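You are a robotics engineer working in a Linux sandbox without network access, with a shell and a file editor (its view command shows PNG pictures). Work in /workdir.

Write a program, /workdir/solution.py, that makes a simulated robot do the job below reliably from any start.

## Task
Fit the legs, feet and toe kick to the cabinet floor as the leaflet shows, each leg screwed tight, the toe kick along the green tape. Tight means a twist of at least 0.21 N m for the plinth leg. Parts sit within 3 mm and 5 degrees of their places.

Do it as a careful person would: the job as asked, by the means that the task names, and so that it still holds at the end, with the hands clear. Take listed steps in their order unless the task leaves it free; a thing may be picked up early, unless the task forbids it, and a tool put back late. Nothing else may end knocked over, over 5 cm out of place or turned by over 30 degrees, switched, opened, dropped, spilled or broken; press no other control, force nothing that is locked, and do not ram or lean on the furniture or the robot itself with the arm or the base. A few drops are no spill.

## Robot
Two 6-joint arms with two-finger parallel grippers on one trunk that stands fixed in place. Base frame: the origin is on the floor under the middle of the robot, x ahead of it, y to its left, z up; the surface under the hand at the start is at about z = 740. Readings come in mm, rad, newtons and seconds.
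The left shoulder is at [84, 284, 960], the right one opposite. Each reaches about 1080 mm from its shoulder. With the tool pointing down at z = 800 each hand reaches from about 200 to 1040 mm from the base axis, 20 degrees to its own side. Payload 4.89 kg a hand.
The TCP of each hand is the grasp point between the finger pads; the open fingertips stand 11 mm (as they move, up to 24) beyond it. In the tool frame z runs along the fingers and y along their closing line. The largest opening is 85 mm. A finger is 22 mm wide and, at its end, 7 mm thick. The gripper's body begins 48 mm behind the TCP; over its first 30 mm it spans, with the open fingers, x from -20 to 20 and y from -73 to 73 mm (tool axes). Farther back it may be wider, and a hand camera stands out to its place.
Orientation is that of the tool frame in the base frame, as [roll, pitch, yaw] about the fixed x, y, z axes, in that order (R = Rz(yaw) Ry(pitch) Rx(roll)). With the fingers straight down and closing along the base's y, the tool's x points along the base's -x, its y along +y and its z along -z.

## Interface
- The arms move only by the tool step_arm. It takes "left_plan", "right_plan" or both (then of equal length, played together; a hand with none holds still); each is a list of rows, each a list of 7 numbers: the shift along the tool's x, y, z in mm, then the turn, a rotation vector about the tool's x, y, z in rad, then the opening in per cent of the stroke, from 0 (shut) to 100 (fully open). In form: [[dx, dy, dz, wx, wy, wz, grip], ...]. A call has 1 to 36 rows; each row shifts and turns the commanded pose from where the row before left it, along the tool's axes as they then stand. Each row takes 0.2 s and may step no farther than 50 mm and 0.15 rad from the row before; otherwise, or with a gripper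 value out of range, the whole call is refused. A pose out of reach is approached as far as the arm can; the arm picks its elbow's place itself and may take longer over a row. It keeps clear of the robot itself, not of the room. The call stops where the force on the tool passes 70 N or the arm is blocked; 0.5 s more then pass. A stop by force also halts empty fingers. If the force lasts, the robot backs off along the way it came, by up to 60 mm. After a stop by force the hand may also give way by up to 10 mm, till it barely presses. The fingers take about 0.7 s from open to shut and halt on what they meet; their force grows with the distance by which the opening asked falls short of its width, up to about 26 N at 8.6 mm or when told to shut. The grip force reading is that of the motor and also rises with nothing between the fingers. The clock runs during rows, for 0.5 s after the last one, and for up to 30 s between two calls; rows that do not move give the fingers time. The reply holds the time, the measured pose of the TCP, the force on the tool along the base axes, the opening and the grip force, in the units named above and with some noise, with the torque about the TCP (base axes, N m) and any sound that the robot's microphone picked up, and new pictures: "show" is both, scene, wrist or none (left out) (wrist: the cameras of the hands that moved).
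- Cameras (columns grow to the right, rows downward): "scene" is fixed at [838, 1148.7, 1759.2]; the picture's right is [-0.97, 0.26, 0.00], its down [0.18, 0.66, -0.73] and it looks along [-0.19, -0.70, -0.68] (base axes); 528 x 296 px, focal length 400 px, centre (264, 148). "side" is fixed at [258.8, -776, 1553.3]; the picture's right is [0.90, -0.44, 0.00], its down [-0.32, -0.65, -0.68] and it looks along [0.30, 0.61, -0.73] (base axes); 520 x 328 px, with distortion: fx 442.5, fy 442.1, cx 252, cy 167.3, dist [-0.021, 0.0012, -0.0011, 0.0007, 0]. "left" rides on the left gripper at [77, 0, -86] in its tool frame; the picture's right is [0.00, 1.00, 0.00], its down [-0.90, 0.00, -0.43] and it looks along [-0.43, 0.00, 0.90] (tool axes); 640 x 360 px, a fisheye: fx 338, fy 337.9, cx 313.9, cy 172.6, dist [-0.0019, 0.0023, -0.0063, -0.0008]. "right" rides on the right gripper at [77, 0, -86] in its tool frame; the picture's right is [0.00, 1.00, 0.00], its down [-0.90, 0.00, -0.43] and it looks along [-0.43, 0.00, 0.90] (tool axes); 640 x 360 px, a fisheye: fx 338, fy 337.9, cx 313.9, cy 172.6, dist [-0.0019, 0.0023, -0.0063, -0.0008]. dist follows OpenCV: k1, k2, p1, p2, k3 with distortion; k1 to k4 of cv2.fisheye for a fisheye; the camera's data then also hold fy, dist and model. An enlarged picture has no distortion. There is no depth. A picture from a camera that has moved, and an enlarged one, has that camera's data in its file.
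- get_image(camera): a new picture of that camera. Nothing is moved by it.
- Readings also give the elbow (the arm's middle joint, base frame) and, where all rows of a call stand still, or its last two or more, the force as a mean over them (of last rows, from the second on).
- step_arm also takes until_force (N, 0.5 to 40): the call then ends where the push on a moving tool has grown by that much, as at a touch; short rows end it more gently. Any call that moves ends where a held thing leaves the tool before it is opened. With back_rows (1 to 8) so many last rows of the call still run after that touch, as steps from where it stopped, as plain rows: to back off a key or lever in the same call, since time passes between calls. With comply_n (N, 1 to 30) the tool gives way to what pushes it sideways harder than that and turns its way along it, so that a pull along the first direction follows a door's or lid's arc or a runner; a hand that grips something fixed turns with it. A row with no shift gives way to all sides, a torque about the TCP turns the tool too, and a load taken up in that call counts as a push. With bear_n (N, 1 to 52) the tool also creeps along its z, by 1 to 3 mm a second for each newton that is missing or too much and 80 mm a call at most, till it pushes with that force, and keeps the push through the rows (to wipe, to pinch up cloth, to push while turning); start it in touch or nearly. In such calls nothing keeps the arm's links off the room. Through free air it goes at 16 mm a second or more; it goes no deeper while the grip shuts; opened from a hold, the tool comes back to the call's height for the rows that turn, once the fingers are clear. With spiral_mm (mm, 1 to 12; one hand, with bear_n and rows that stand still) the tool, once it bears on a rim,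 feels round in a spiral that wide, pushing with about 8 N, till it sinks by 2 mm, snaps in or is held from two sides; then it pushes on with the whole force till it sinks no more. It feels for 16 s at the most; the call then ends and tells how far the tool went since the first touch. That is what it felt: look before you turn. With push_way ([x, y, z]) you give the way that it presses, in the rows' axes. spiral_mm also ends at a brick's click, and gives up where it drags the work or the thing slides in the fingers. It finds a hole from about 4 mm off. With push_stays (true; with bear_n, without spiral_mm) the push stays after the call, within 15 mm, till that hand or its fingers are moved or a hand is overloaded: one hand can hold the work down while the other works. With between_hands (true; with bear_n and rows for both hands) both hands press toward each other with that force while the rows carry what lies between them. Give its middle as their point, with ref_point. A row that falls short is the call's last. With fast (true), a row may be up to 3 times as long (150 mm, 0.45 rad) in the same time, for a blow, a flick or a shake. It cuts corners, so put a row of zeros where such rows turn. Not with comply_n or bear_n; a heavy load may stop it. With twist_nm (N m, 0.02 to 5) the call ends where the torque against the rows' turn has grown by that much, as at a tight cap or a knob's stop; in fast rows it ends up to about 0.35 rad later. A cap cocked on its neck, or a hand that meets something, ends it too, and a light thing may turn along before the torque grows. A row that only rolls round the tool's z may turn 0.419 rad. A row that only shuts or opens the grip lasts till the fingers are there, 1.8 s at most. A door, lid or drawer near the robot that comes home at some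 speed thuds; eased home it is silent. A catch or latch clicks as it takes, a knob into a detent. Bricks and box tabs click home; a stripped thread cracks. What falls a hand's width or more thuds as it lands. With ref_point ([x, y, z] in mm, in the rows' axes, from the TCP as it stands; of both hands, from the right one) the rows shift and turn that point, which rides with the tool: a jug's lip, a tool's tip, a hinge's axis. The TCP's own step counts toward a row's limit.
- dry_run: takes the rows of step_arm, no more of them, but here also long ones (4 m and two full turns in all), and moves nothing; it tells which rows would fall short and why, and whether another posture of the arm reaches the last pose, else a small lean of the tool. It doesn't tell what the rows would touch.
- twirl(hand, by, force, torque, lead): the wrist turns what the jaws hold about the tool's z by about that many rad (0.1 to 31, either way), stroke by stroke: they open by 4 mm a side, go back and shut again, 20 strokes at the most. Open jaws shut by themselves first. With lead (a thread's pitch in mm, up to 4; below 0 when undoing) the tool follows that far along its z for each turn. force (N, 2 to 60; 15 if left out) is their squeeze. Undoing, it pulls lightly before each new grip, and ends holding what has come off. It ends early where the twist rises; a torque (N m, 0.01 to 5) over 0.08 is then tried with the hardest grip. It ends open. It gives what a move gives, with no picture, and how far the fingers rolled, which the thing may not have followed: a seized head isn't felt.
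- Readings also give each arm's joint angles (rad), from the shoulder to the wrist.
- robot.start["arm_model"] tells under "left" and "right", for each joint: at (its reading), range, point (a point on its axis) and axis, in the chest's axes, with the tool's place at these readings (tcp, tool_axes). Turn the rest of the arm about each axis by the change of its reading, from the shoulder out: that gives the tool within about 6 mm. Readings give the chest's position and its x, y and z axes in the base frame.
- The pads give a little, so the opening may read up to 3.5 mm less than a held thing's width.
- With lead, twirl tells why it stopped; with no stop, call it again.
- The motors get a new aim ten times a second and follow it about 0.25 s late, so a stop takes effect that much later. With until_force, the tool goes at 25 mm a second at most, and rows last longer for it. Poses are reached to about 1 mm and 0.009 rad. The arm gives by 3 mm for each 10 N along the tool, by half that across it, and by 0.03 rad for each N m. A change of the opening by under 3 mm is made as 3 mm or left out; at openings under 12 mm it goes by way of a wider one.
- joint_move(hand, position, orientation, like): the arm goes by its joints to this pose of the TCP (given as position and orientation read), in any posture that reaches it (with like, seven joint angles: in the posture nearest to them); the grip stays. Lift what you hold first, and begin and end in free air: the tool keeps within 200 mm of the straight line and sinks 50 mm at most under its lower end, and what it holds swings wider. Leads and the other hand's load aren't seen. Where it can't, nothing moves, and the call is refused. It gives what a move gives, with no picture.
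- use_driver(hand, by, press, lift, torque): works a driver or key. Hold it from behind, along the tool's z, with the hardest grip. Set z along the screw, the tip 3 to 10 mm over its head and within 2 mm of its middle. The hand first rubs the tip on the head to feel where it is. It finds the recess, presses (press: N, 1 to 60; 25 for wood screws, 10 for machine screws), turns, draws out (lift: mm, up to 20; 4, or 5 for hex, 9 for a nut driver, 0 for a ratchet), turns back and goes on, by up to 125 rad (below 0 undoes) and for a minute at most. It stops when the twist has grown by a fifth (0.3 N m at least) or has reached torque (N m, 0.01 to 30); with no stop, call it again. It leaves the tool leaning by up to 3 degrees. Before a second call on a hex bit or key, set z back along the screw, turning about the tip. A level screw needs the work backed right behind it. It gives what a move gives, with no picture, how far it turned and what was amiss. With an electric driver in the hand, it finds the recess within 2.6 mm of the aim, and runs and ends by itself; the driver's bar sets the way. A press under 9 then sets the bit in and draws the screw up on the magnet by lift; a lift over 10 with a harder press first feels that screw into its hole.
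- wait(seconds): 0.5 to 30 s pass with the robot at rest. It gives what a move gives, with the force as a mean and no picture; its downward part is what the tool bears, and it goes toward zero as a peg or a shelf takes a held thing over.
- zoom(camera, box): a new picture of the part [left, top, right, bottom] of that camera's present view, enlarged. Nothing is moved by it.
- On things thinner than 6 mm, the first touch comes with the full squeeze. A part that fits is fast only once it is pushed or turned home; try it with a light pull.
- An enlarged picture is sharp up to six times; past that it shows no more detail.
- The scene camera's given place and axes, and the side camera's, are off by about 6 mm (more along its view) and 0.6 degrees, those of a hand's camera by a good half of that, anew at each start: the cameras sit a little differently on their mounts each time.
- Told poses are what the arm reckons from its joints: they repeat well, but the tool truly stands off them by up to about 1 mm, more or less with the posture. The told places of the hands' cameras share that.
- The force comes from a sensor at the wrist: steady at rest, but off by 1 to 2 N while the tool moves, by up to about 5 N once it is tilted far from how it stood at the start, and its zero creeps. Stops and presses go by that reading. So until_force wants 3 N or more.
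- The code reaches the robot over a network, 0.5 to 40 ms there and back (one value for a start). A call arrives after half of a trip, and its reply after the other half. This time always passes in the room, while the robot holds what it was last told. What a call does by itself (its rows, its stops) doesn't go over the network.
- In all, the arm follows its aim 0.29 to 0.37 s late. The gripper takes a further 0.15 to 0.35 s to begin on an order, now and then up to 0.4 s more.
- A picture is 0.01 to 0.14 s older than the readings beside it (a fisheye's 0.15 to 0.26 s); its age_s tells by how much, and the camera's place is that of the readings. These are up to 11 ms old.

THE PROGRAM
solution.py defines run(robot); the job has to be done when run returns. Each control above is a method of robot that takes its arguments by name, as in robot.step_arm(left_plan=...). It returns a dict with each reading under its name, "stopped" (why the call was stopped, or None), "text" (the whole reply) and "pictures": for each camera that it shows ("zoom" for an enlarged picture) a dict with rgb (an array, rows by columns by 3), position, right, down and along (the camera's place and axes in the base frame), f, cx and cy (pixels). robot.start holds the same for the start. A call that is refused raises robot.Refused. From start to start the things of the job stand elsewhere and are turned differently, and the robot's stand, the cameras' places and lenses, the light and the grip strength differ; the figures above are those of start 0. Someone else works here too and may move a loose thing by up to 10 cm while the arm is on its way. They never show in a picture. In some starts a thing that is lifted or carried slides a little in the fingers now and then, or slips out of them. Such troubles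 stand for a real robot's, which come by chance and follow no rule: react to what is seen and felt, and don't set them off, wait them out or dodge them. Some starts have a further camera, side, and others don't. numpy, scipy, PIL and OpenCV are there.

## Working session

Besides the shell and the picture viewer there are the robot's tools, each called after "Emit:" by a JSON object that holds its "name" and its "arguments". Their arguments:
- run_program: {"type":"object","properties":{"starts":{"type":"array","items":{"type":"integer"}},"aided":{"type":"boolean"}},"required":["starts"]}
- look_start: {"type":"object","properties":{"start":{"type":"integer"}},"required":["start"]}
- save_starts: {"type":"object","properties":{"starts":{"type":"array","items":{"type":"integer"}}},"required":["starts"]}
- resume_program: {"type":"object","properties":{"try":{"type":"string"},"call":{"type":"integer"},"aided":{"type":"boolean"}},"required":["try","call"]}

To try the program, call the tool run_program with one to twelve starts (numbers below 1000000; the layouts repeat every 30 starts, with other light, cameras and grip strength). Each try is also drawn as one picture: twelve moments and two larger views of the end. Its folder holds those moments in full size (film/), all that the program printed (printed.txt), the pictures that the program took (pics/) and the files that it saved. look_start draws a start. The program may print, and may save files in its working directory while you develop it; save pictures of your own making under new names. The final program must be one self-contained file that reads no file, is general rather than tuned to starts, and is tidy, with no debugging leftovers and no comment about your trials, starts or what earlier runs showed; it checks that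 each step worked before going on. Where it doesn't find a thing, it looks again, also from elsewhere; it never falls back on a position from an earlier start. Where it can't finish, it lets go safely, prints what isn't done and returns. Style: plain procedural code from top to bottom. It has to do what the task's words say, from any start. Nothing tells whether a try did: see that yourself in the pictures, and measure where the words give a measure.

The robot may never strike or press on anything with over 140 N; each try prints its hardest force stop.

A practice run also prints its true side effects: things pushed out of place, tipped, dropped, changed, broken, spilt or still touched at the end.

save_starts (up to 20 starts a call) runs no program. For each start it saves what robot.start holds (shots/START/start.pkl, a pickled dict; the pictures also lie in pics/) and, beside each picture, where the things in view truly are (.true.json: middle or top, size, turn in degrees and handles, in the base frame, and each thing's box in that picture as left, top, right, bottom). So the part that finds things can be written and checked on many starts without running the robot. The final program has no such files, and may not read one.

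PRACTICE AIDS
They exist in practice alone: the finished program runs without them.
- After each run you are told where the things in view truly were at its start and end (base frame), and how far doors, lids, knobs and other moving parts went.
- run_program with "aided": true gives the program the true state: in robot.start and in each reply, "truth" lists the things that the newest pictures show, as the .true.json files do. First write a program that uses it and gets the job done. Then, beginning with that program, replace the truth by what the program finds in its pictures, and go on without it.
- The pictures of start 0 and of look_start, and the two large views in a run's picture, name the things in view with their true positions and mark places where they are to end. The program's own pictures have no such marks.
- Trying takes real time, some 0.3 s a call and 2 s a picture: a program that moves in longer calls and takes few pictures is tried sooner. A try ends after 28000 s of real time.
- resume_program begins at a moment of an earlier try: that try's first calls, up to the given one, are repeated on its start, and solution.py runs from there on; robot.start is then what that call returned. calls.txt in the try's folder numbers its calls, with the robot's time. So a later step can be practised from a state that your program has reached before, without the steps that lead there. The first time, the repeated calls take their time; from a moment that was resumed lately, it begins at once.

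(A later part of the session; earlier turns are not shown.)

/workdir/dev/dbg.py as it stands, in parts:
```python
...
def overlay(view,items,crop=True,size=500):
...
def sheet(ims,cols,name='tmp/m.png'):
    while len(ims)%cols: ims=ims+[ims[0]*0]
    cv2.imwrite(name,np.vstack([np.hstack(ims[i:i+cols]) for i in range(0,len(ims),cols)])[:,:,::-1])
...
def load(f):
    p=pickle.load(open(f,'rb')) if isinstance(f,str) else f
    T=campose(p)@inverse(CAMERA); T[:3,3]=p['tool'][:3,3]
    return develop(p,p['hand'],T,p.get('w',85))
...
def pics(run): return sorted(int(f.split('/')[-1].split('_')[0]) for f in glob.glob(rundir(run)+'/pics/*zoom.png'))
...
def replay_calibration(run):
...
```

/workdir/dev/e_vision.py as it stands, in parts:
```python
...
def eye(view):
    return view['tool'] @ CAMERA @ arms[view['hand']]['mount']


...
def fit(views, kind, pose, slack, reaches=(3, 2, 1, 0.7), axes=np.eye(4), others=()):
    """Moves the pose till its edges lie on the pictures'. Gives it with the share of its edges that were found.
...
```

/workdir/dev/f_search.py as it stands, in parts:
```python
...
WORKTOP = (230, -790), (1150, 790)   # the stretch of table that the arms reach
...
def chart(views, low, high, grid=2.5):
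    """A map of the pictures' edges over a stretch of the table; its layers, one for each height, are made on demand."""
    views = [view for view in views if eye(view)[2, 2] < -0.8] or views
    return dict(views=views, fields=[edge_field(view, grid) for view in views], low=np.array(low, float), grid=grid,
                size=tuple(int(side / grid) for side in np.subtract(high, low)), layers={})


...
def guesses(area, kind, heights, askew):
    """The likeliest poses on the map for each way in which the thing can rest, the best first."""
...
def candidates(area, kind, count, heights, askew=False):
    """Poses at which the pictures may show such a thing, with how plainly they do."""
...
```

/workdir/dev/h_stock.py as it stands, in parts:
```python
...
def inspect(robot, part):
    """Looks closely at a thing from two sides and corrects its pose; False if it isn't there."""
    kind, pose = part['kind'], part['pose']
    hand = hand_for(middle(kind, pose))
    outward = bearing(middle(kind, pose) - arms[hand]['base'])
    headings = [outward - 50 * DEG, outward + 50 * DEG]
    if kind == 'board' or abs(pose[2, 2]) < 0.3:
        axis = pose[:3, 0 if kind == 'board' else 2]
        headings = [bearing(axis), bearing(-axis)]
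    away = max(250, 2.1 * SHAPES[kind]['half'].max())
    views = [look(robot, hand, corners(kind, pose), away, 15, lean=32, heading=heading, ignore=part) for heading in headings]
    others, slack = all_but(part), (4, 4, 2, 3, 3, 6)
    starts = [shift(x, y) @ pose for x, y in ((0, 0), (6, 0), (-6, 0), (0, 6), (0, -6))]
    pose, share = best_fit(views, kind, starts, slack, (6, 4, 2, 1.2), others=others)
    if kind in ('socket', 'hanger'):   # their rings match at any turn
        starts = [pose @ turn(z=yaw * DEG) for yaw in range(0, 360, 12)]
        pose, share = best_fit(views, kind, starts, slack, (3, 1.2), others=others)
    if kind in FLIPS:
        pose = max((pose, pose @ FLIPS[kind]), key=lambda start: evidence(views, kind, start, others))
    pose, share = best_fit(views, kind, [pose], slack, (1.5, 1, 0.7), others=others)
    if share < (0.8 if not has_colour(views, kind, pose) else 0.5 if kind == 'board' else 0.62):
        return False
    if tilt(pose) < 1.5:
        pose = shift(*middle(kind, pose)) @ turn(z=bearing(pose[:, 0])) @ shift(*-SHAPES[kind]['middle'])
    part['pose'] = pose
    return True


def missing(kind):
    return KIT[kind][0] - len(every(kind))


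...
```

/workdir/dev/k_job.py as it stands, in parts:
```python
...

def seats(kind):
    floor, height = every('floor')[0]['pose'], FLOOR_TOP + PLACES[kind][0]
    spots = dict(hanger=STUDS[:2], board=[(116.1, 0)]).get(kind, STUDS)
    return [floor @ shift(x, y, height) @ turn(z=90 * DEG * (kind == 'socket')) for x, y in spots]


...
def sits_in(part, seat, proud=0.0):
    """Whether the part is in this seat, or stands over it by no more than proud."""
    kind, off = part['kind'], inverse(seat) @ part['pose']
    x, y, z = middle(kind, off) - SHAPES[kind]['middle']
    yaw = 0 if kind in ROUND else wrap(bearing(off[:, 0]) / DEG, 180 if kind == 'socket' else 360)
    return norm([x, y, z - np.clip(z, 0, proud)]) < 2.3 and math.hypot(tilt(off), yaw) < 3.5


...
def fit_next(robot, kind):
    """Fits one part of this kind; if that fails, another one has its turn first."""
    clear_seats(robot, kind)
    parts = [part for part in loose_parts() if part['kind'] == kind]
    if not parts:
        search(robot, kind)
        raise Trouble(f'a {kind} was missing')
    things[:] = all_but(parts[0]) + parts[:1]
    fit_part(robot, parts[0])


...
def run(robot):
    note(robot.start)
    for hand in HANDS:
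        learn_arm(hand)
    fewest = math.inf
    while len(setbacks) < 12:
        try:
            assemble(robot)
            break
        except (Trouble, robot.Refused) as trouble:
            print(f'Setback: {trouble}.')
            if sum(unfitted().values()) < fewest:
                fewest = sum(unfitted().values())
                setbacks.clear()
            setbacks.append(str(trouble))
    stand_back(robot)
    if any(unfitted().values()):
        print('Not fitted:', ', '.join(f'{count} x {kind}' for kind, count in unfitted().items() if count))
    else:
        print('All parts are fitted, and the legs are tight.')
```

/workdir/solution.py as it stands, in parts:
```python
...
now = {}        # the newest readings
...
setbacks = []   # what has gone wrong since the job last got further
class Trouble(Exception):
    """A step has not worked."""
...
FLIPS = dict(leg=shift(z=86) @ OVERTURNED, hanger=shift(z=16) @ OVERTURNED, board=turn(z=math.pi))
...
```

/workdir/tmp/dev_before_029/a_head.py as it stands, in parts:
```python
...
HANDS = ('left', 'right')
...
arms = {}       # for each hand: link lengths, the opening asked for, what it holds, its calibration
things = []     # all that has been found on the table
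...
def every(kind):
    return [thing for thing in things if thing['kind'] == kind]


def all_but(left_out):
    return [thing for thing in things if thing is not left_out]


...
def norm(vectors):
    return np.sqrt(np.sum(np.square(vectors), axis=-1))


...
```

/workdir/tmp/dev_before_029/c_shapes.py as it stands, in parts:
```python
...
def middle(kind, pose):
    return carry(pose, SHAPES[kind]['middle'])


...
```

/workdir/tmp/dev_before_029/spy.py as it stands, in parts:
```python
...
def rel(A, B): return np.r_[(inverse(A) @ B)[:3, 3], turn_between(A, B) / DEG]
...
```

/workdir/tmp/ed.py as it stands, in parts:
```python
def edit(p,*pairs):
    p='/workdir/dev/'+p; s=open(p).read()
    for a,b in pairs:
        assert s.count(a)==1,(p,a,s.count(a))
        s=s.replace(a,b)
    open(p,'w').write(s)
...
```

View /workdir/tmp/m.png

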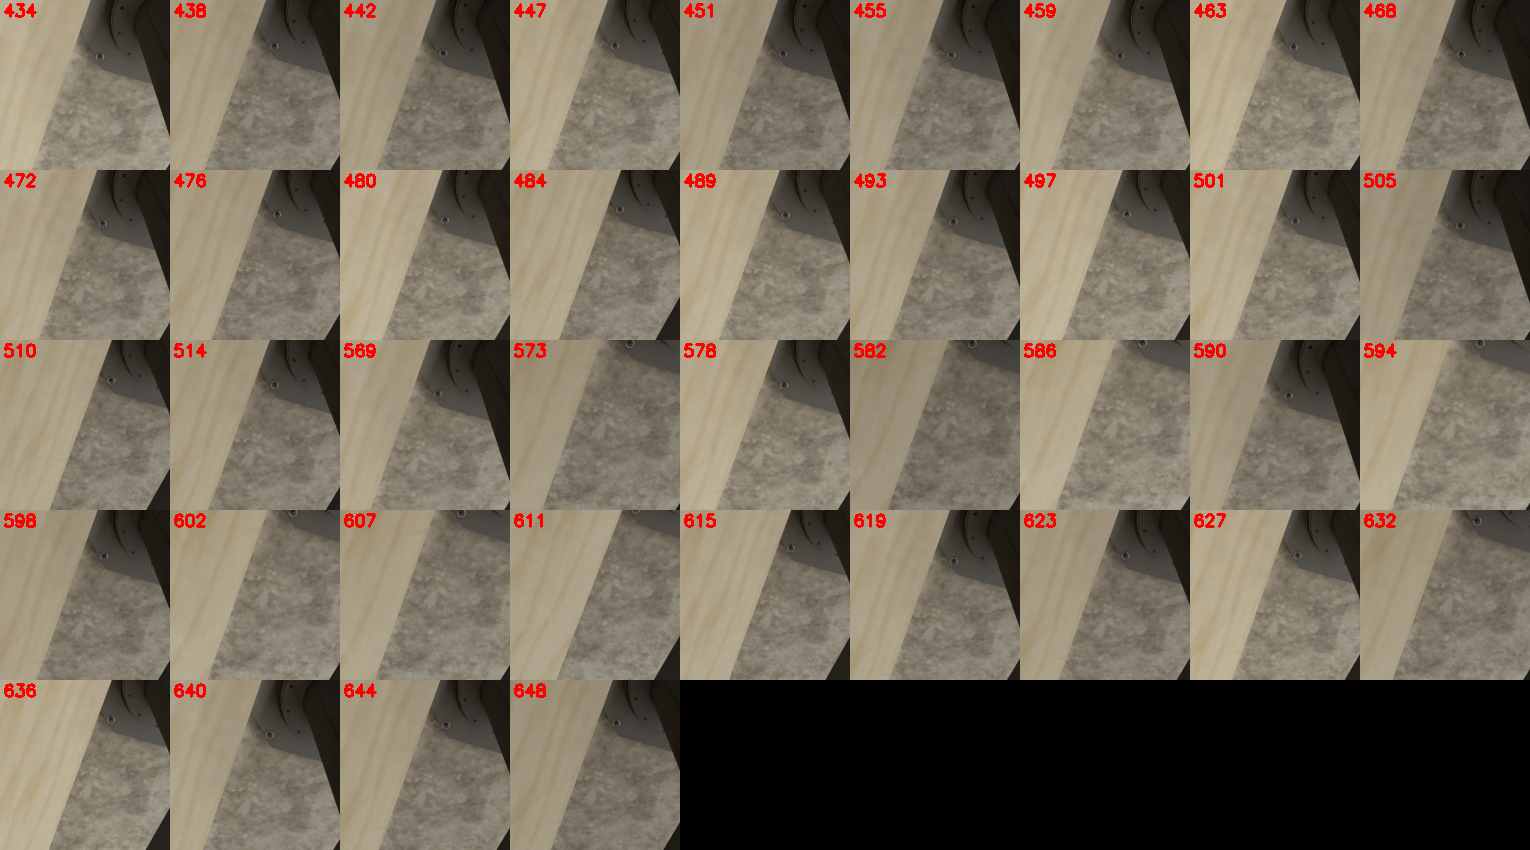

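```bash
cd /workdir && export OMP_NUM_THREADS=1; for d in runs/030_start1005 runs/027_start350 runs/030_start1002; do echo $d $(ls $d/pics | grep -c zoom.png) $(wc -l < $d/calls.txt); done
python3 - <<'E'
import glob,re,collections
picks=collections.Counter(); slips=collections.Counter()
for f in glob.glob('runs/*/log.txt'):
    kind=None
    for l in open(f):
        m=re.match(r'\s*pick_up (\w+)',l)
        if m: kind=m[1]; picks[kind]+=1
        if re.match(r'\s*#\d+',l) and 'left the tool' in l and not drop: slips[kind]+=1
        drop='DROP' in l
print(picks,slips)
E
cat > tmp/hg.py <<'E'
def replay_inspect(r,ns,hand,kind,pose):
    global look,hand_for
    it=iter(ns); keep=look,hand_for; views=[]
    def look(robot,h,*a,**k):
        views.append(pv(r,next(it),hand)); return views[-1]
    hand_for=lambda p:hand
    part=next((t for t in things if t['pose'] is pose),None) or dict(kind=kind,pose=pose)
    ok=inspect(None,part); look,hand_for=keep
    out=part['pose']; part['pose']=pose
    return ok,out,views
def built(kinds):
    for k in kinds:
        for i,s in enumerate(seats(k)): things.append(dict(kind=k,pose=s,seat=s,place=i))
E
cat tmp/hg.py - <<'E' | ./t.sh
r='032_start1016'
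V,_=replay_calibration(r); N=pics(r)
built(['socket','leg','hanger','board'])
ims=[]
for a in (118,120,125,129,131,138,140):
    ns=N[a-1:a+1]
    v=pv(r,ns[0],'left'); C=eye(v); P=C[:3,3]+C[:3,2]*(793-C[2,3])/C[2,2]
    h=min(every('hanger'),key=lambda t:norm(t['pose'][:3,3]-P))
    b=every('board')
    if 121<a<135: things[:]=all_but(b[0])
    for hand in HANDS:
        ok,pose,views=replay_inspect(r,ns,hand,'hanger',h['pose'])
        print(a,ns,P,hand,ok,rel(h['seat'],pose),round(fit(views,'hanger',pose,(.1,)*6,(0.7,),others=all_but(h))[1],2))
        if a<126 and hand=='left': ims+=[overlay(v,[('hanger',pose)],size=420) for v in views]
    if 121<a<135: things.extend(b)
sheet(ims,3)
E
```

```text
runs/030_start1005 856 1849
runs/027_start350 251 797
runs/030_start1002 194 682
Counter({'leg': 204, 'socket': 192, 'foot': 176, 'hanger': 125, 'board': 96}) Counter({'hanger': 8, 'leg': 3, 'socket': 3, 'foot': 3, 'board': 2})
118 [476, 478] [668.44 144.67 793.  ] left True [   0.57   -0.19   16.78 -179.83    0.36    1.26] 0.86
118 [476, 478] [668.44 144.67 793.  ] right False [0. 0. 0. 0. 0. 0.] 0.5
120 [481, 483] [ 669.16 -106.68  793.  ] left True [-0.05  0.15  0.08  0.   -0.   -0.86] 0.97
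120 [481, 483] [ 669.16 -106.68  793.  ] right False [0. 0. 0. 0. 0. 0.] 0.47
125 [506, 508] [668.78 146.12 793.  ] left True [ 0.74 -0.23  0.7   0.   -0.    0.31] 0.97
125 [506, 508] [668.78 146.12 793.  ] right True [ 7.   -3.65 -1.66  0.   -0.    0.4 ] 0.68
129 [515, 517] [ 667.79 -106.85  793.  ] left True [ 0.46  0.09  0.41  0.   -0.   -0.05] 0.95
129 [515, 517] [ 667.79 -106.85  793.  ] right True [-6.96 -1.38 -0.2   0.   -0.    0.37] 0.64
131 [519, 521] [668.05 144.82 793.  ] left True [ 0.61 -0.34  0.89  0.   -0.    0.38] 0.95
131 [519, 521] [668.05 144.82 793.  ] right True [ 8.03 -1.41 -1.33  0.   -0.    0.42] 0.63
138 [548, 550] [ 663.64 -102.01  793.  ] left False [0. 0. 0. 0. 0. 0.] 0.34
138 [548, 550] [ 663.64 -102.01  793.  ] right True [ 0.51  0.01  0.28  0.   -0.    0.46] 0.96
140 [553, 555] [668.29 145.77 793.  ] left True [-0.26 -0.3   0.48  0.   -0.    0.87] 0.96
140 [553, 555] [668.29 145.77 793.  ] right False [0. 0. 0. 0. 0. 0.] 0.52
```

View /workdir/tmp/m.png

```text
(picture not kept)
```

```bash
cd /workdir; python3 - <<'E'
import glob,re,collections
for f in sorted(glob.glob('runs/*/log.txt')):
    kind=None; L=open(f).read().split('\n')
    for i,l in enumerate(L):
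        m=re.match(r'\s*pick_up (\w+)',l)
        if m: kind=m[1]
        if kind=='board' and (re.match(r'\s*#\d+',l) and 'left the tool' in l or 'DROP board' in l):
            print('==',f); print('\n'.join(re.sub(' +',' ',x)[:210] for x in L[i-3:i+14]))
            print(open(f.replace('log','printed')).read()[-600:])
E
```

```text
== runs/019_start122/log.txt
 #642 t=2004 (1) step_arm r n=10 {'until_force': 6} [854.3 -30. 852. ] F [-1.3 0.4 0.3] w 30.8 
 #643 t=2005 (1) step_arm r n=2 [854.3 -30. 852.1] F [-0.8 0.3 0.8] w 30.8 
 #644 t=2006 (1) step_arm r n=1 [854.4 -30. 852.1] F [-0.9 0.6 0.2] w 13.2 
 #645 t=2008 (2) step_arm r n=5 [854.6 -29.9 897. ] F [-0.1 0.3 0.7] w 0.0 ['stopped in row 5 (right hand): the held thing left the tool; the commanded pose is now the measured one']
 TROUBLE pick_up stopped in row 5 (right hand): the held thing left the tool; the commanded pose is now the measured one
 TROUBLE fit_part stopped in row 5 (right hand): the held thing left the tool; the commanded pose is now the measured one
 empty_hands state645
 #646 t=2009 (0) step_arm r n=1 [854.6 -30. 896.9] F [-0.1 0.2 0.5] w 0.0 
 #647 t=2010 (1) step_arm r n=1 [854.6 -30. 897. ] F [0. 0.3 0.6] w 10.0 
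 #648 t=2011 (1) step_arm r n=4 [854.6 -29.9 941.4] F [-0.9 0.2 0. ] w 10.0 
 fit_part board [863.6 -30. 740. 0. 0. 0. ] state648
 inspect board
 #649 t=2016 (2) step_arm r n=17 [ 739.7 -29.7 1034.6] F [-0.5 0.1 0.4] w 10.0 
 #650 t=2017 (1) step_arm r n=1 [ 739.7 -29.8 1034.6] F [-0.2 0. 0.6] w 85.2 
 #652 t=2021 (2) step_arm r n=15 [ 835.5 -142.6 1033.3] F [-0.9 1.1 -0.4] w 85.2 
 =best_fit board [170, 171] 0.59 [853.3 -29.4 737.4 -0.3 2.5 -0.3] moved [-8.2 0.9 -2.2] 2.6 true [-0.4 -0.9 20.2 0. ] 1s
 =best_fit board [170, 171] 0.44 [853. -29.2 737.3 -0.4 2.7 -0.4] moved [-0.1 0.3 -0.1] 0.2 true [-0.4 -1.2 20.3 0. ] 0s
stopped in row 5 (right hand): the held thing left the tool; the commanded pose is now the measured one.
Trying again: a board was not where it had been.
Trying again: the board does not come to sit in its place.
Trying again: the board cannot be made out in the fingers.
Trying again: the board does not come to sit in its place.
Trying again: the board does not come to sit in its place.
Giving up: the board does not come to sit in its place.
Not fitted: 1 x board, 4 x foot
real 4599 cpu 360 robot 4391.3 {'call': 1634, 'view': 405, 'depth': 0, 'step_arm': 3198.4, 'zoom': 310.1, 'twirl': 662.1}

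== runs/019_start122/log.txt
 #906 t=2634 (2) step_arm r n=9 {'until_force': 6} [854.6 -29.6 851.5] F [-2.1 0. 0.2] w 30.4 
 #907 t=2635 (1) step_arm r n=2 [854.6 -29.6 851.5] F [-2.1 -0.1 0.7] w 30.4 
 #908 t=2636 (1) step_arm r n=1 [854.8 -29.3 851.6] F [-1.6 0.7 1.2] w 12.8 
 #909 t=2638 (1) step_arm r n=5 [855. -29.5 896.5] F [-1.2 0.2 0.5] w 0.0 ['stopped in row 5 (right hand): the held thing left the tool; the commanded pose is now the measured one']
 TROUBLE pick_up stopped in row 5 (right hand): the held thing left the tool; the commanded pose is now the measured one
 TROUBLE fit_part stopped in row 5 (right hand): the held thing left the tool; the commanded pose is now the measured one
 empty_hands state909
 #910 t=2639 (1) step_arm r n=1 [855. -29.3 896.4] F [-1. 0. 0.7] w 0.0 
 #911 t=2640 (1) step_arm r n=1 [855. -29.3 896.4] F [-1.2 -0.2 0.5] w 10.0 
 #912 t=2641 (1) step_arm r n=4 [855. -29.2 941.3] F [-1.6 0.4 0.2] w 10.0 
 fit_part board [864. -29.3 740. 0. 0. 0. ] state912
 inspect board
 #913 t=2646 (2) step_arm r n=17 [ 741. -29.2 1034. ] F [ 0.2 0.2 -0.2] w 10.0 
 #914 t=2647 (1) step_arm r n=1 [ 741. -29.3 1033.9] F [ 0.3 -0.1 -0.1] w 85.2 
 #916 t=2651 (2) step_arm r n=15 [ 834.8 -141.6 1033.8] F [-1.7 0.6 0.6] w 85.2 
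 =best_fit board [238, 239] 0.54 [852.5 -28.9 737.4 -0.4 3. 0.3] moved [-8.8 0.7 -2.2] 3.1 true [17.8 -0.4 20.2 0. ] 1s
 =best_fit board [238, 239] 0.45 [ 851.8 -28.9 737.2 0.5 -3.6 -179.8] moved [17.7 0.1 -1.2] 179.9 true [ 0.1 -0.5 21.4 0. ] 0s
stopped in row 5 (right hand): the held thing left the tool; the commanded pose is now the measured one.
Trying again: a board was not where it had been.
Trying again: the board does not come to sit in its place.
Trying again: the board cannot be made out in the fingers.
Trying again: the board does not come to sit in its place.
Trying again: the board does not come to sit in its place.
Giving up: the board does not come to sit in its place.
Not fitted: 1 x board, 4 x foot
real 4599 cpu 360 robot 4391.3 {'call': 1634, 'view': 405, 'depth': 0, 'step_arm': 3198.4, 'zoom': 310.1, 'twirl': 662.1}

== runs/021_start126/log.txt
 #107 t=320 (1) step_arm r n=1 [ 639.5 -470.2 820.2] F [-0.6 0.5 0.1] w 13.3 
 #108 t=322 (2) step_arm r n=6 [ 639.4 -471. 874.5] F [-0.3 0.2 -3.6] w 13.3 
 put_down board
 DROP board 10 20 [ 686.2 -156.2 904.7 180. 0. -116. ]
 #109 t=326 (4) step_arm r n=14 [700. -61.8 906.1] F [-0.3 0.6 0.3] w 18.4 
 #110 t=327 (1) step_arm r n=1 [700.8 -62.7 906.2] F [-0.4 0.4 0.2] w 0.0 
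 TROUBLE put_down test drop of board
 TROUBLE fit_part test drop of board
 empty_hands state110
 #111 t=328 (1) step_arm r n=1 [700.8 -62.7 906.2] F [-0.3 0.2 0.1] w 0.0 
 #112 t=329 (1) step_arm r n=1 [700.8 -62.7 906.2] F [-0.4 0.3 0.3] w 10.1 
 #113 t=331 (1) step_arm r n=5 [700.5 -62.6 961. ] F [-0.4 0.5 -0.1] w 10.1 
 #114 t=335 (3) step_arm r n=18 [ 341.1 -673.2 1079.8] F [-0.3 0.4 0.1] w 10.1 
 #115 t=340 (3) step_arm l n=18 [ 423.2 124. 1071.6] F [ 0.6 0.1 -1. ] w 50.0 
 #116 t=341 (1) step_arm l n=1 [ 423.2 124. 1071.7] F [ 0.5 0.2 -0.9] w 85.3 
 #118 t=344 (2) step_arm l n=10 [ 414.3 352.5 1070.8] F [ 0.3 -0.3 -0.9] w 85.3 
 #120 t=346 (2) step_arm l n=10 [ 407.4 574.4 1070.4] F [-0.8 -0.2 -0.5] w 85.3 
test drop of board
[{'name': 'toe kick board', 'centre': [670.0, -131.0, 769.0], 'size': [360.0, 31.0, 100.0], 'yaw': -122.0, 'tilt': 81, 'foot_top_z': [729.0, 808.0]}]
Not fitted: 4 x socket, 4 x leg, 2 x hanger, 1 x board, 4 x foot
real 565 cpu 89 MB 394

== runs/021_start129/log.txt
 #128 t=339 (1) step_arm r n=1 [ 572.4 -662.3 816.2] F [ 0.7 1.2 -0.9] w 12.8 
 #129 t=341 (2) step_arm r n=6 [ 572.5 -663.1 870.7] F [ 0.5 -0.5 -4.1] w 12.8 
 put_down board
 DROP board 15 24 [ 682.9 -223.2 904.6 -180. 0.2 -106. ]
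 #130 t=345 (6) step_arm r n=19 [ 707.3 -132.3 903.2] F [ 0.3 -0.4 -0.7] w 17.6 
 #131 t=346 (1) step_arm r n=1 [ 707.4 -132.2 904.3] F [ 0.2 -0.3 -0.9] w 0.0 
 TROUBLE put_down test drop of board
 TROUBLE fit_part test drop of board
 empty_hands state131
 #132 t=347 (1) step_arm r n=1 [ 707.4 -132.2 904.3] F [ 0.5 -0.4 -0.6] w 0.0 
 #133 t=348 (1) step_arm r n=1 [ 707.4 -132.2 904.3] F [ 0.6 -0.2 -0.7] w 10.1 
 #134 t=350 (1) step_arm r n=5 [ 707.5 -132.7 958.8] F [ 0.1 -0.1 -1.1] w 10.1 
 #135 t=354 (3) step_arm r n=17 [ 339.6 -673. 1077.3] F [ 0.7 0.2 -0.8] w 10.1 
 #136 t=358 (3) step_arm l n=18 [ 421.4 124.1 1070.7] F [ 0.1 -0.2 -0.3] w 50.0 
 #137 t=359 (1) step_arm l n=1 [ 421.4 124.2 1070.7] F [0.3 0.1 0. ] w 85.3 
 #139 t=362 (2) step_arm l n=10 [ 413. 352.8 1070. ] F [ 0.3 -0.8 -0.4] w 85.3 
 #141 t=365 (2) step_arm l n=10 [ 406.2 575.6 1070.8] F [ 0.6 -0.6 -0.9] w 85.3 
test drop of board
[{'name': 'toe kick board', 'centre': [757.0, -237.0, 785.0], 'size': [360.0, 31.0, 100.0], 'yaw': -112.0, 'tilt': 90, 'foot_top_z': [766.0, 803.0]}]
Not fitted: 4 x socket, 4 x leg, 2 x hanger, 1 x board, 4 x foot
real 572 cpu 86 MB 395

== runs/021_start132/log.txt
 #116 t=303 (1) step_arm r n=1 [ 789.9 -520. 820.3] F [ 0.5 -0.2 0.3] w 12.8 
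 #117 t=305 (2) step_arm r n=6 [ 789.1 -521.1 874.3] F [ 0.1 -0.2 -3.4] w 12.8 
 put_down board
 DROP board 9 20 [ 831.4 -237.4 904.6 -179.9 0. -122.1]
 #118 t=308 (3) step_arm r n=13 [ 846.3 -142.4 904.2] F [ 0.2 -0.5 -0.1] w 17.6 
 #119 t=309 (1) step_arm r n=1 [ 846.3 -142.2 904.2] F [ 0. -0.5 -0.1] w 0.0 
 TROUBLE put_down test drop of board
 TROUBLE fit_part test drop of board
 empty_hands state119
 #120 t=310 (1) step_arm r n=1 [ 846.3 -142.2 904.3] F [ 0.2 -0.4 -0.2] w 0.0 
 #121 t=312 (1) step_arm r n=1 [ 846.3 -142.3 904.3] F [ 0.2 -0.3 -0.3] w 10.0 
 #122 t=313 (1) step_arm r n=5 [ 845.5 -142. 959.1] F [ 0.1 -0.3 -0.1] w 10.0 
 #123 t=317 (3) step_arm r n=18 [ 338. -670. 1080.2] F [ 0.3 0.6 -0.3] w 10.0 
 #124 t=322 (3) step_arm l n=18 [ 423.3 123.7 1069.9] F [ 0.4 -1. 0.8] w 85.2 
 #126 t=324 (2) step_arm l n=10 [ 413.3 352.6 1071.6] F [ 0.2 -0.7 -0.2] w 85.2 
 #128 t=327 (2) step_arm l n=10 [ 408.2 574.7 1070.4] F [-0.1 0.1 -0.4] w 85.2 
 #130 t=330 (2) step_arm l n=10 [ 650.2 579.1 1070. ] F [ 0. -0.3 -0.1] w 85.2 
test drop of board
[{'name': 'toe kick board', 'centre': [789.0, -199.0, 772.0], 'size': [360.0, 31.0, 100.0], 'yaw': -153.0, 'tilt': 89, 'foot_top_z': [752.0, 792.0]}]
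Not fitted: 4 x socket, 4 x leg, 2 x hanger, 1 x board, 4 x foot
real 536 cpu 80 MB 395

== runs/021_start134/log.txt
 #116 t=319 (1) step_arm r n=1 [ 687.4 -578. 815.4] F [-0.5 -0.4 0.1] w 13.2 
 #117 t=321 (2) step_arm r n=6 [ 688. -578.1 871.5] F [-0.4 0.3 -3.6] w 13.2 
 put_down board
 DROP board 2 45 [ 688.9 -549.6 903.8 179.9 -0.1 -0.1]
 #118 t=323 (2) step_arm r n=6 [ 690.8 -506.7 903.3] F [-0.2 0.3 0.2] w 18.4 
 #119 t=324 (1) step_arm r n=1 [ 690.5 -507. 903.3] F [-0.9 -0.4 -0.1] w 0.0 
 TROUBLE put_down test drop of board
 TROUBLE fit_part test drop of board
 empty_hands state119
 #120 t=325 (1) step_arm r n=1 [ 690.5 -507. 903.3] F [-0.5 -0.1 0.1] w 0.0 
 #121 t=326 (1) step_arm r n=1 [ 690.5 -507. 903.3] F [-0.5 -0.2 0.1] w 10.0 
 #122 t=328 (1) step_arm r n=5 [ 690.4 -506.8 958.7] F [-0.6 0.1 0.1] w 10.0 
 #123 t=333 (3) step_arm r n=23 [ 340.3 -672.2 1080.2] F [-0.1 0.3 0.2] w 10.0 
 #124 t=337 (3) step_arm l n=18 [ 421.6 124.5 1070.5] F [0.7 1. 1.1] w 50.4 
 #125 t=339 (1) step_arm l n=1 [ 421.6 124.5 1070.5] F [0.8 1. 1. ] w 85.2 
 #127 t=342 (2) step_arm l n=10 [ 412.1 352.5 1069.6] F [0.5 0. 0.3] w 85.2 
 #129 t=344 (2) step_arm l n=10 [ 407. 575.7 1071.1] F [-0.1 -0.5 -0.2] w 85.2 
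test drop of board
[{'name': 'toe kick board', 'centre': [690.0, -564.0, 790.0], 'size': [360.0, 31.0, 100.0], 'yaw': -2.0, 'tilt': 0, 'foot_top_z': [740.0, 840.0]}]
Not fitted: 4 x socket, 4 x leg, 2 x hanger, 1 x board, 4 x foot
real 591 cpu 102 MB 396

== runs/021_start135/log.txt
 #125 t=348 (1) step_arm r n=1 [ 639.8 -570. 819.9] F [-0.1 0.1 -0.4] w 13.3 
 #126 t=350 (2) step_arm r n=6 [ 639.3 -569.5 874.4] F [-0.6 0.1 -3.7] w 13.3 
 put_down board
 DROP board 0 20 [ 639.3 -569.5 904.5 180. 0.1 -179.8]
 #127 t=351 (2) step_arm r n=4 [ 653.7 -474.9 904.7] F [-0.1 0. -0.8] w 18.3 
 #128 t=352 (1) step_arm r n=1 [ 653.6 -474.9 904.7] F [-0.3 -0.2 -0.4] w 0.0 
 TROUBLE put_down test drop of board
 TROUBLE fit_part test drop of board
 empty_hands state128
 #129 t=353 (1) step_arm r n=1 [ 653.6 -474.9 904.7] F [-0.4 -0.3 -0.5] w 0.0 
 #130 t=355 (1) step_arm r n=1 [ 653.6 -474.9 904.7] F [-0.5 -0.4 -0.3] w 10.1 
 #131 t=356 (1) step_arm r n=5 [ 653.2 -474.8 958.9] F [-1.1 0. -1.1] w 10.1 
 #132 t=359 (2) step_arm r n=10 [ 339.5 -670.7 1079.5] F [-0.1 0.1 -0.3] w 10.1 
 #133 t=364 (3) step_arm l n=18 [ 422.3 123. 1072. ] F [0.3 0.7 0.3] w 49.9 
 #134 t=365 (1) step_arm l n=1 [ 422.3 123. 1072. ] F [0.1 1. 0.2] w 84.6 
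 #136 t=368 (2) step_arm l n=10 [ 414.3 350.5 1070.8] F [ 0.5 -0.3 -0.1] w 84.6 
 #138 t=370 (2) step_arm l n=10 [ 408.2 573.9 1068.9] F [0.2 0. 0.3] w 84.6 
test drop of board
[{'name': 'toe kick board', 'centre': [640.0, -561.0, 794.0], 'size': [360.0, 31.0, 100.0], 'yaw': 180.0, 'tilt': 0, 'foot_top_z': [744.0, 844.0]}]
Not fitted: 4 x socket, 4 x leg, 2 x hanger, 1 x board, 4 x foot
real 571 cpu 88 MB 396

== runs/021_start136/log.txt
 #83 t=246 (1) step_arm r n=1 [ 681.2 -574.4 815.7] F [0.8 1. 0.3] w 12.7 
 #84 t=248 (2) step_arm r n=6 [ 682.1 -574.1 871. ] F [ 0. -0.4 -3.4] w 12.7 
 put_down board
 DROP board 8 24 [ 692.6 -340.9 904. -179.9 -0.1 -139. ]
 #85 t=252 (4) step_arm r n=12 [ 695.7 -247. 904.9] F [ 0. -0.8 -0.2] w 17.7 
 #86 t=253 (2) step_arm r n=1 [ 695.6 -247.3 904.9] F [ 0.2 -1. -0.2] w 0.0 
 TROUBLE put_down test drop of board
 TROUBLE fit_part test drop of board
 empty_hands state86
 #87 t=254 (1) step_arm r n=1 [ 695.6 -247.3 904.9] F [ 0.2 -0.7 -0.3] w 0.0 
 #88 t=255 (1) step_arm r n=1 [ 695.6 -247.2 904.9] F [ 0.4 -0.7 -0.3] w 9.9 
 #89 t=257 (1) step_arm r n=5 [ 695.7 -247.9 960. ] F [ 1. 0. -0.4] w 9.9 
 #90 t=260 (3) step_arm r n=14 [ 341.1 -672.3 1078.6] F [ 0.7 0.1 -0.3] w 9.9 
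 #91 t=265 (3) step_arm l n=18 [ 422. 124.9 1071. ] F [0.4 0.3 0.1] w 85.3 
 #93 t=268 (2) step_arm l n=10 [ 413.4 352.5 1071.2] F [0.8 0.5 0.4] w 85.3 
 #95 t=270 (2) step_arm l n=10 [ 406. 575.1 1069.3] F [0.8 0.4 0.8] w 85.3 
 #97 t=273 (2) step_arm l n=10 [ 648.9 579.5 1070. ] F [1.2 0.8 0.3] w 85.3 
test drop of board
[{'name': 'toe kick board', 'centre': [650.0, -288.0, 763.0], 'size': [360.0, 31.0, 100.0], 'yaw': -140.0, 'tilt': 90, 'foot_top_z': [748.0, 779.0]}]
Not fitted: 4 x socket, 4 x leg, 2 x hanger, 1 x board, 4 x foot
real 507 cpu 90 MB 393

== runs/021_start137/log.txt
 #102 t=274 (1) step_arm r n=1 [ 740. -519.9 819.9] F [-1.6 -0.1 -0.7] w 12.7 
 #103 t=276 (2) step_arm r n=6 [ 739.8 -520.4 874.3] F [ 0.1 -0.8 -4.3] w 12.7 
 put_down board
 DROP board 5 20 [ 763.3 -363. 904.6 179.8 0.2 -147.7]
 #104 t=278 (3) step_arm r n=9 [ 778.2 -268.7 903.4] F [ 0.4 0.2 -0.3] w 17.7 
 #105 t=279 (1) step_arm r n=1 [ 778.2 -268.8 903.4] F [ 0. 0.5 -0.1] w 0.0 
 TROUBLE put_down test drop of board
 TROUBLE fit_part test drop of board
 empty_hands state105
 #106 t=280 (1) step_arm r n=1 [ 778.2 -268.8 903.4] F [ 0.3 0.5 -0.1] w 0.0 
 #107 t=282 (1) step_arm r n=1 [ 778.2 -268.8 903.4] F [ 0.2 0.5 -0.3] w 9.9 
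 #108 t=283 (1) step_arm r n=5 [ 778. -269. 959.] F [-0.2 -0.1 -0.7] w 9.9 
 #109 t=287 (2) step_arm r n=15 [ 338. -671.1 1076.9] F [-0.4 -0.6 0.1] w 9.9 
 #110 t=291 (3) step_arm l n=18 [ 421.5 123. 1069.5] F [ 0.1 -0.4 -1.1] w 85.2 
 #112 t=294 (2) step_arm l n=10 [ 412.4 351.8 1070.4] F [ 0.5 -1. -0.7] w 85.2 
 #114 t=297 (2) step_arm l n=10 [ 406.2 574.7 1069.5] F [ 0.4 -0.8 0. ] w 85.2 
 #116 t=300 (2) step_arm l n=10 [ 649.5 579. 1069.2] F [ 0.1 -0.3 -0.3] w 85.2 
test drop of board
[{'name': 'toe kick board', 'centre': [676.0, -281.0, 765.0], 'size': [360.0, 31.0, 100.0], 'yaw': -166.0, 'tilt': 89, 'foot_top_z': [736.0, 794.0]}]
Not fitted: 4 x socket, 4 x leg, 2 x hanger, 1 x board, 4 x foot
real 503 cpu 83 MB 394
```

```bash
cd /workdir && export OMP_NUM_THREADS=1; for f in $(grep -l "was missing" runs/*/printed.txt); do echo "$f $(grep -c 'was missing' $f) $(grep 'All parts\|Not fitted' $f | cut -c1-50)"; done
cat tmp/hg.py - <<'E' | ./t.sh
r='032_start1014'
t,a=pickle.load(open('tmp/s1014.pkl','rb')); things[:]=t; arms.update(a)
N=pics(r)
first=[pv(r,n,'left') for n in N[:9]]+[pv(r,n,'right') for n in N[9:18]]
A=chart(first,*WORKTOP)
print('start', [(round(float(s),2),middle('leg',p).round().tolist()) for s,p in guesses(A,'leg',(0,),False)[:8]])
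print([(round(float(w),2),middle('leg',p).round().tolist()) for w,p in candidates(A,'leg',8,(0,))])
built(['socket','leg'])
W=[n for n in N if 396<=n<=432]
wide=[pv(r,n,'left') for n in W[:9]]+[pv(r,n,'right') for n in W[9:]]
A=chart(wide,*WORKTOP)
for hs in ((0,16,24),(32,44,88)):
    print(hs,[(round(float(s),2),middle('leg',p).round().tolist()) for s,p in guesses(A,'leg',hs,False) if p[0,3]<330][:3])
    print([(round(float(w),2),middle('leg',p).round().tolist()) for w,p in candidates(A,'leg',5,hs)])
E
```

```text
runs/030_start1005/printed.txt 12 Not fitted: 1 x socket, 4 x leg, 2 x hanger, 1 x b
runs/032_start1014/printed.txt 6 
start [(0.44, [755.0, 468.0, 756.0]), (0.4, [618.0, 378.0, 756.0]), (0.39, [912.0, 398.0, 756.0]), (0.37, [780.0, 402.0, 756.0]), (0.28, [670.0, -578.0, 783.0]), (0.27, [888.0, 85.0, 783.0]), (0.27, [452.0, 38.0, 783.0]), (0.26, [452.0, 75.0, 783.0])]
[(1.21, [756.0, 467.0, 756.0]), (1.17, [617.0, 378.0, 756.0]), (1.12, [912.0, 395.0, 756.0]), (1.19, [780.0, 403.0, 756.0]), (0.59, [888.0, 82.0, 783.0]), (0.65, [671.0, 731.0, 756.0]), (0.7, [697.0, 731.0, 756.0]), (0.59, [270.0, 77.0, 756.0])]
(0, 16, 24) [(0.22, [280.0, 45.0, 780.0]), (0.22, [278.0, 45.0, 772.0]), (0.21, [272.0, 45.0, 756.0])]
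[(0.69, [278.0, -116.0, 780.0]), (0.67, [270.0, -119.0, 756.0]), (0.67, [276.0, -119.0, 772.0]), (0.67, [278.0, -95.0, 780.0]), (0.53, [545.0, 732.0, 756.0])]
(32, 44, 88) [(0.21, [282.0, 42.0, 788.0]), (0.21, [285.0, -98.0, 800.0]), (0.2, [282.0, -120.0, 788.0])]
[(0.69, [285.0, -96.0, 800.0]), (0.76, [956.0, -743.0, 844.0]), (0.83, [922.0, -743.0, 844.0]), (0.7, [281.0, -119.0, 788.0]), (0.68, [281.0, -95.0, 788.0])]
```

```bash
cd /workdir && export OMP_NUM_THREADS=1; PYTHONPATH=tmp python3 - <<'E'
from ed import *
edit('dev/h_stock.py',("    if kind in FLIPS:\n","    if kind in FLIPS and 'place' not in part:\n"))
edit('dev/k_job.py',
("""        raise Trouble(f'a {kind} was missing')
""","""        raise Trouble(NOT_FOUND if missing(kind) else f'a {kind} had to be searched for')
"""),
("    while len(setbacks) < 12:\n","    while len(setbacks) < 12 and setbacks.count(NOT_FOUND) < 3:\n"),
("""the job

def seats(kind):""","""the job

NOT_FOUND = 'a part is nowhere to be found'


def seats(kind):"""))
E
./mk.sh final; python3 -m py_compile solution.py; diff tmp/final_v3.py solution.py
cat tmp/hg.py - <<'E' | ./t.sh
r='032_start1016'
V,_=replay_calibration(r); N=pics(r)
built(['socket','leg','hanger','board'])
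h=every('hanger')[1]
ok,pose,views=replay_inspect(r,[476,478],'left','hanger',h['pose']); print(ok,rel(h['seat'],pose),sits_in(dict(h,pose=pose),h['seat']))
# the giving-up path, with a search that finds nothing
things[:]=[t for t in things if t['kind'] in ('floor','socket')]+every('leg')[:3]
now['table']=1; n=[]
search=lambda *a:n.append(1); stand_back=lambda *a:print('parked')
class R: start={}; Refused=KeyboardInterrupt
run(R); print(len(n))
E
```

```text
True [   0.57   -0.19   16.78 -179.83    0.36    1.26] False
Setback: a leg was missing.
Setback: a leg was missing.
Setback: a leg was missing.
Setback: a leg was missing.
Setback: a leg was missing.
Setback: a leg was missing.
Setback: a leg was missing.
Setback: a leg was missing.
Setback: a leg was missing.
Setback: a leg was missing.
Setback: a leg was missing.
Setback: a leg was missing.
parked
Not fitted: 1 x leg, 2 x hanger, 1 x board, 4 x foot
12Traceback (most recent call last):
  File "<stdin>", line 2, in <module>
  File "/workdir/tmp/ed.py", line 2, in edit
    p='/workdir/dev/'+p; s=open(p).read()
                           ~~~~^^^
FileNotFoundError: [Errno 2] No such file or directory: '/workdir/dev/dev/h_stock.py'
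```

```bash
cd /workdir && export OMP_NUM_THREADS=1; PYTHONPATH=tmp python3 - <<'E'
from ed import *
edit('h_stock.py',("    if kind in FLIPS:\n","    if kind in FLIPS and 'place' not in part:\n"))
edit('k_job.py',
("""        raise Trouble(f'a {kind} was missing')
""","""        raise Trouble(NOT_FOUND if missing(kind) else f'a {kind} had to be searched for')
"""),
("    while len(setbacks) < 12:\n","    while len(setbacks) < 12 and setbacks.count(NOT_FOUND) < 3:\n"),
("""the job

def seats(kind):""","""the job

NOT_FOUND = 'a part is nowhere to be found'


def seats(kind):"""))
E
./mk.sh final; python3 -m py_compile solution.py; diff tmp/final_v3.py solution.py
cat tmp/hg.py - <<'E' | ./t.sh
r='032_start1016'
V,_=replay_calibration(r); N=pics(r)
built(['socket','leg','hanger','board'])
h=every('hanger')[1]
ok,pose,views=replay_inspect(r,[476,478],'left','hanger',h['pose']); print(ok,rel(h['seat'],pose),sits_in(dict(h,pose=pose),h['seat']))
things[:]=[t for t in things if t['kind'] in ('floor','socket')]+every('leg')[:3]
now['table']=1; n=[]
search=lambda *a:n.append(1); stand_back=lambda *a:print('parked')
class R: start={}; Refused=KeyboardInterrupt
run(R); print(len(n))
E
cp solution.py tmp/final_v4.py; md5sum solution.py; df -h /workdir | tail -1
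```

```text
941c941
<     if kind in FLIPS:
---
>     if kind in FLIPS and 'place' not in part:
1355a1356,1358
> NOT_FOUND = 'a part is nowhere to be found'
> 
> 
1448c1451
<         raise Trouble(f'a {kind} was missing')
---
>         raise Trouble(NOT_FOUND if missing(kind) else f'a {kind} had to be searched for')
1474c1477
<     while len(setbacks) < 12:
---
>     while len(setbacks) < 12 and setbacks.count(NOT_FOUND) < 3:
True [ 0.42 -0.2   0.65  0.   -0.    0.18] True
Setback: a part is nowhere to be found.
Setback: a part is nowhere to be found.
Setback: a part is nowhere to be found.
parked
Not fitted: 1 x leg, 2 x hanger, 1 x board, 4 x foot
3
18787df3ca15e476b27fa3146819c292  solution.py
/dev/vda        252G   13G   69G  16% /
```

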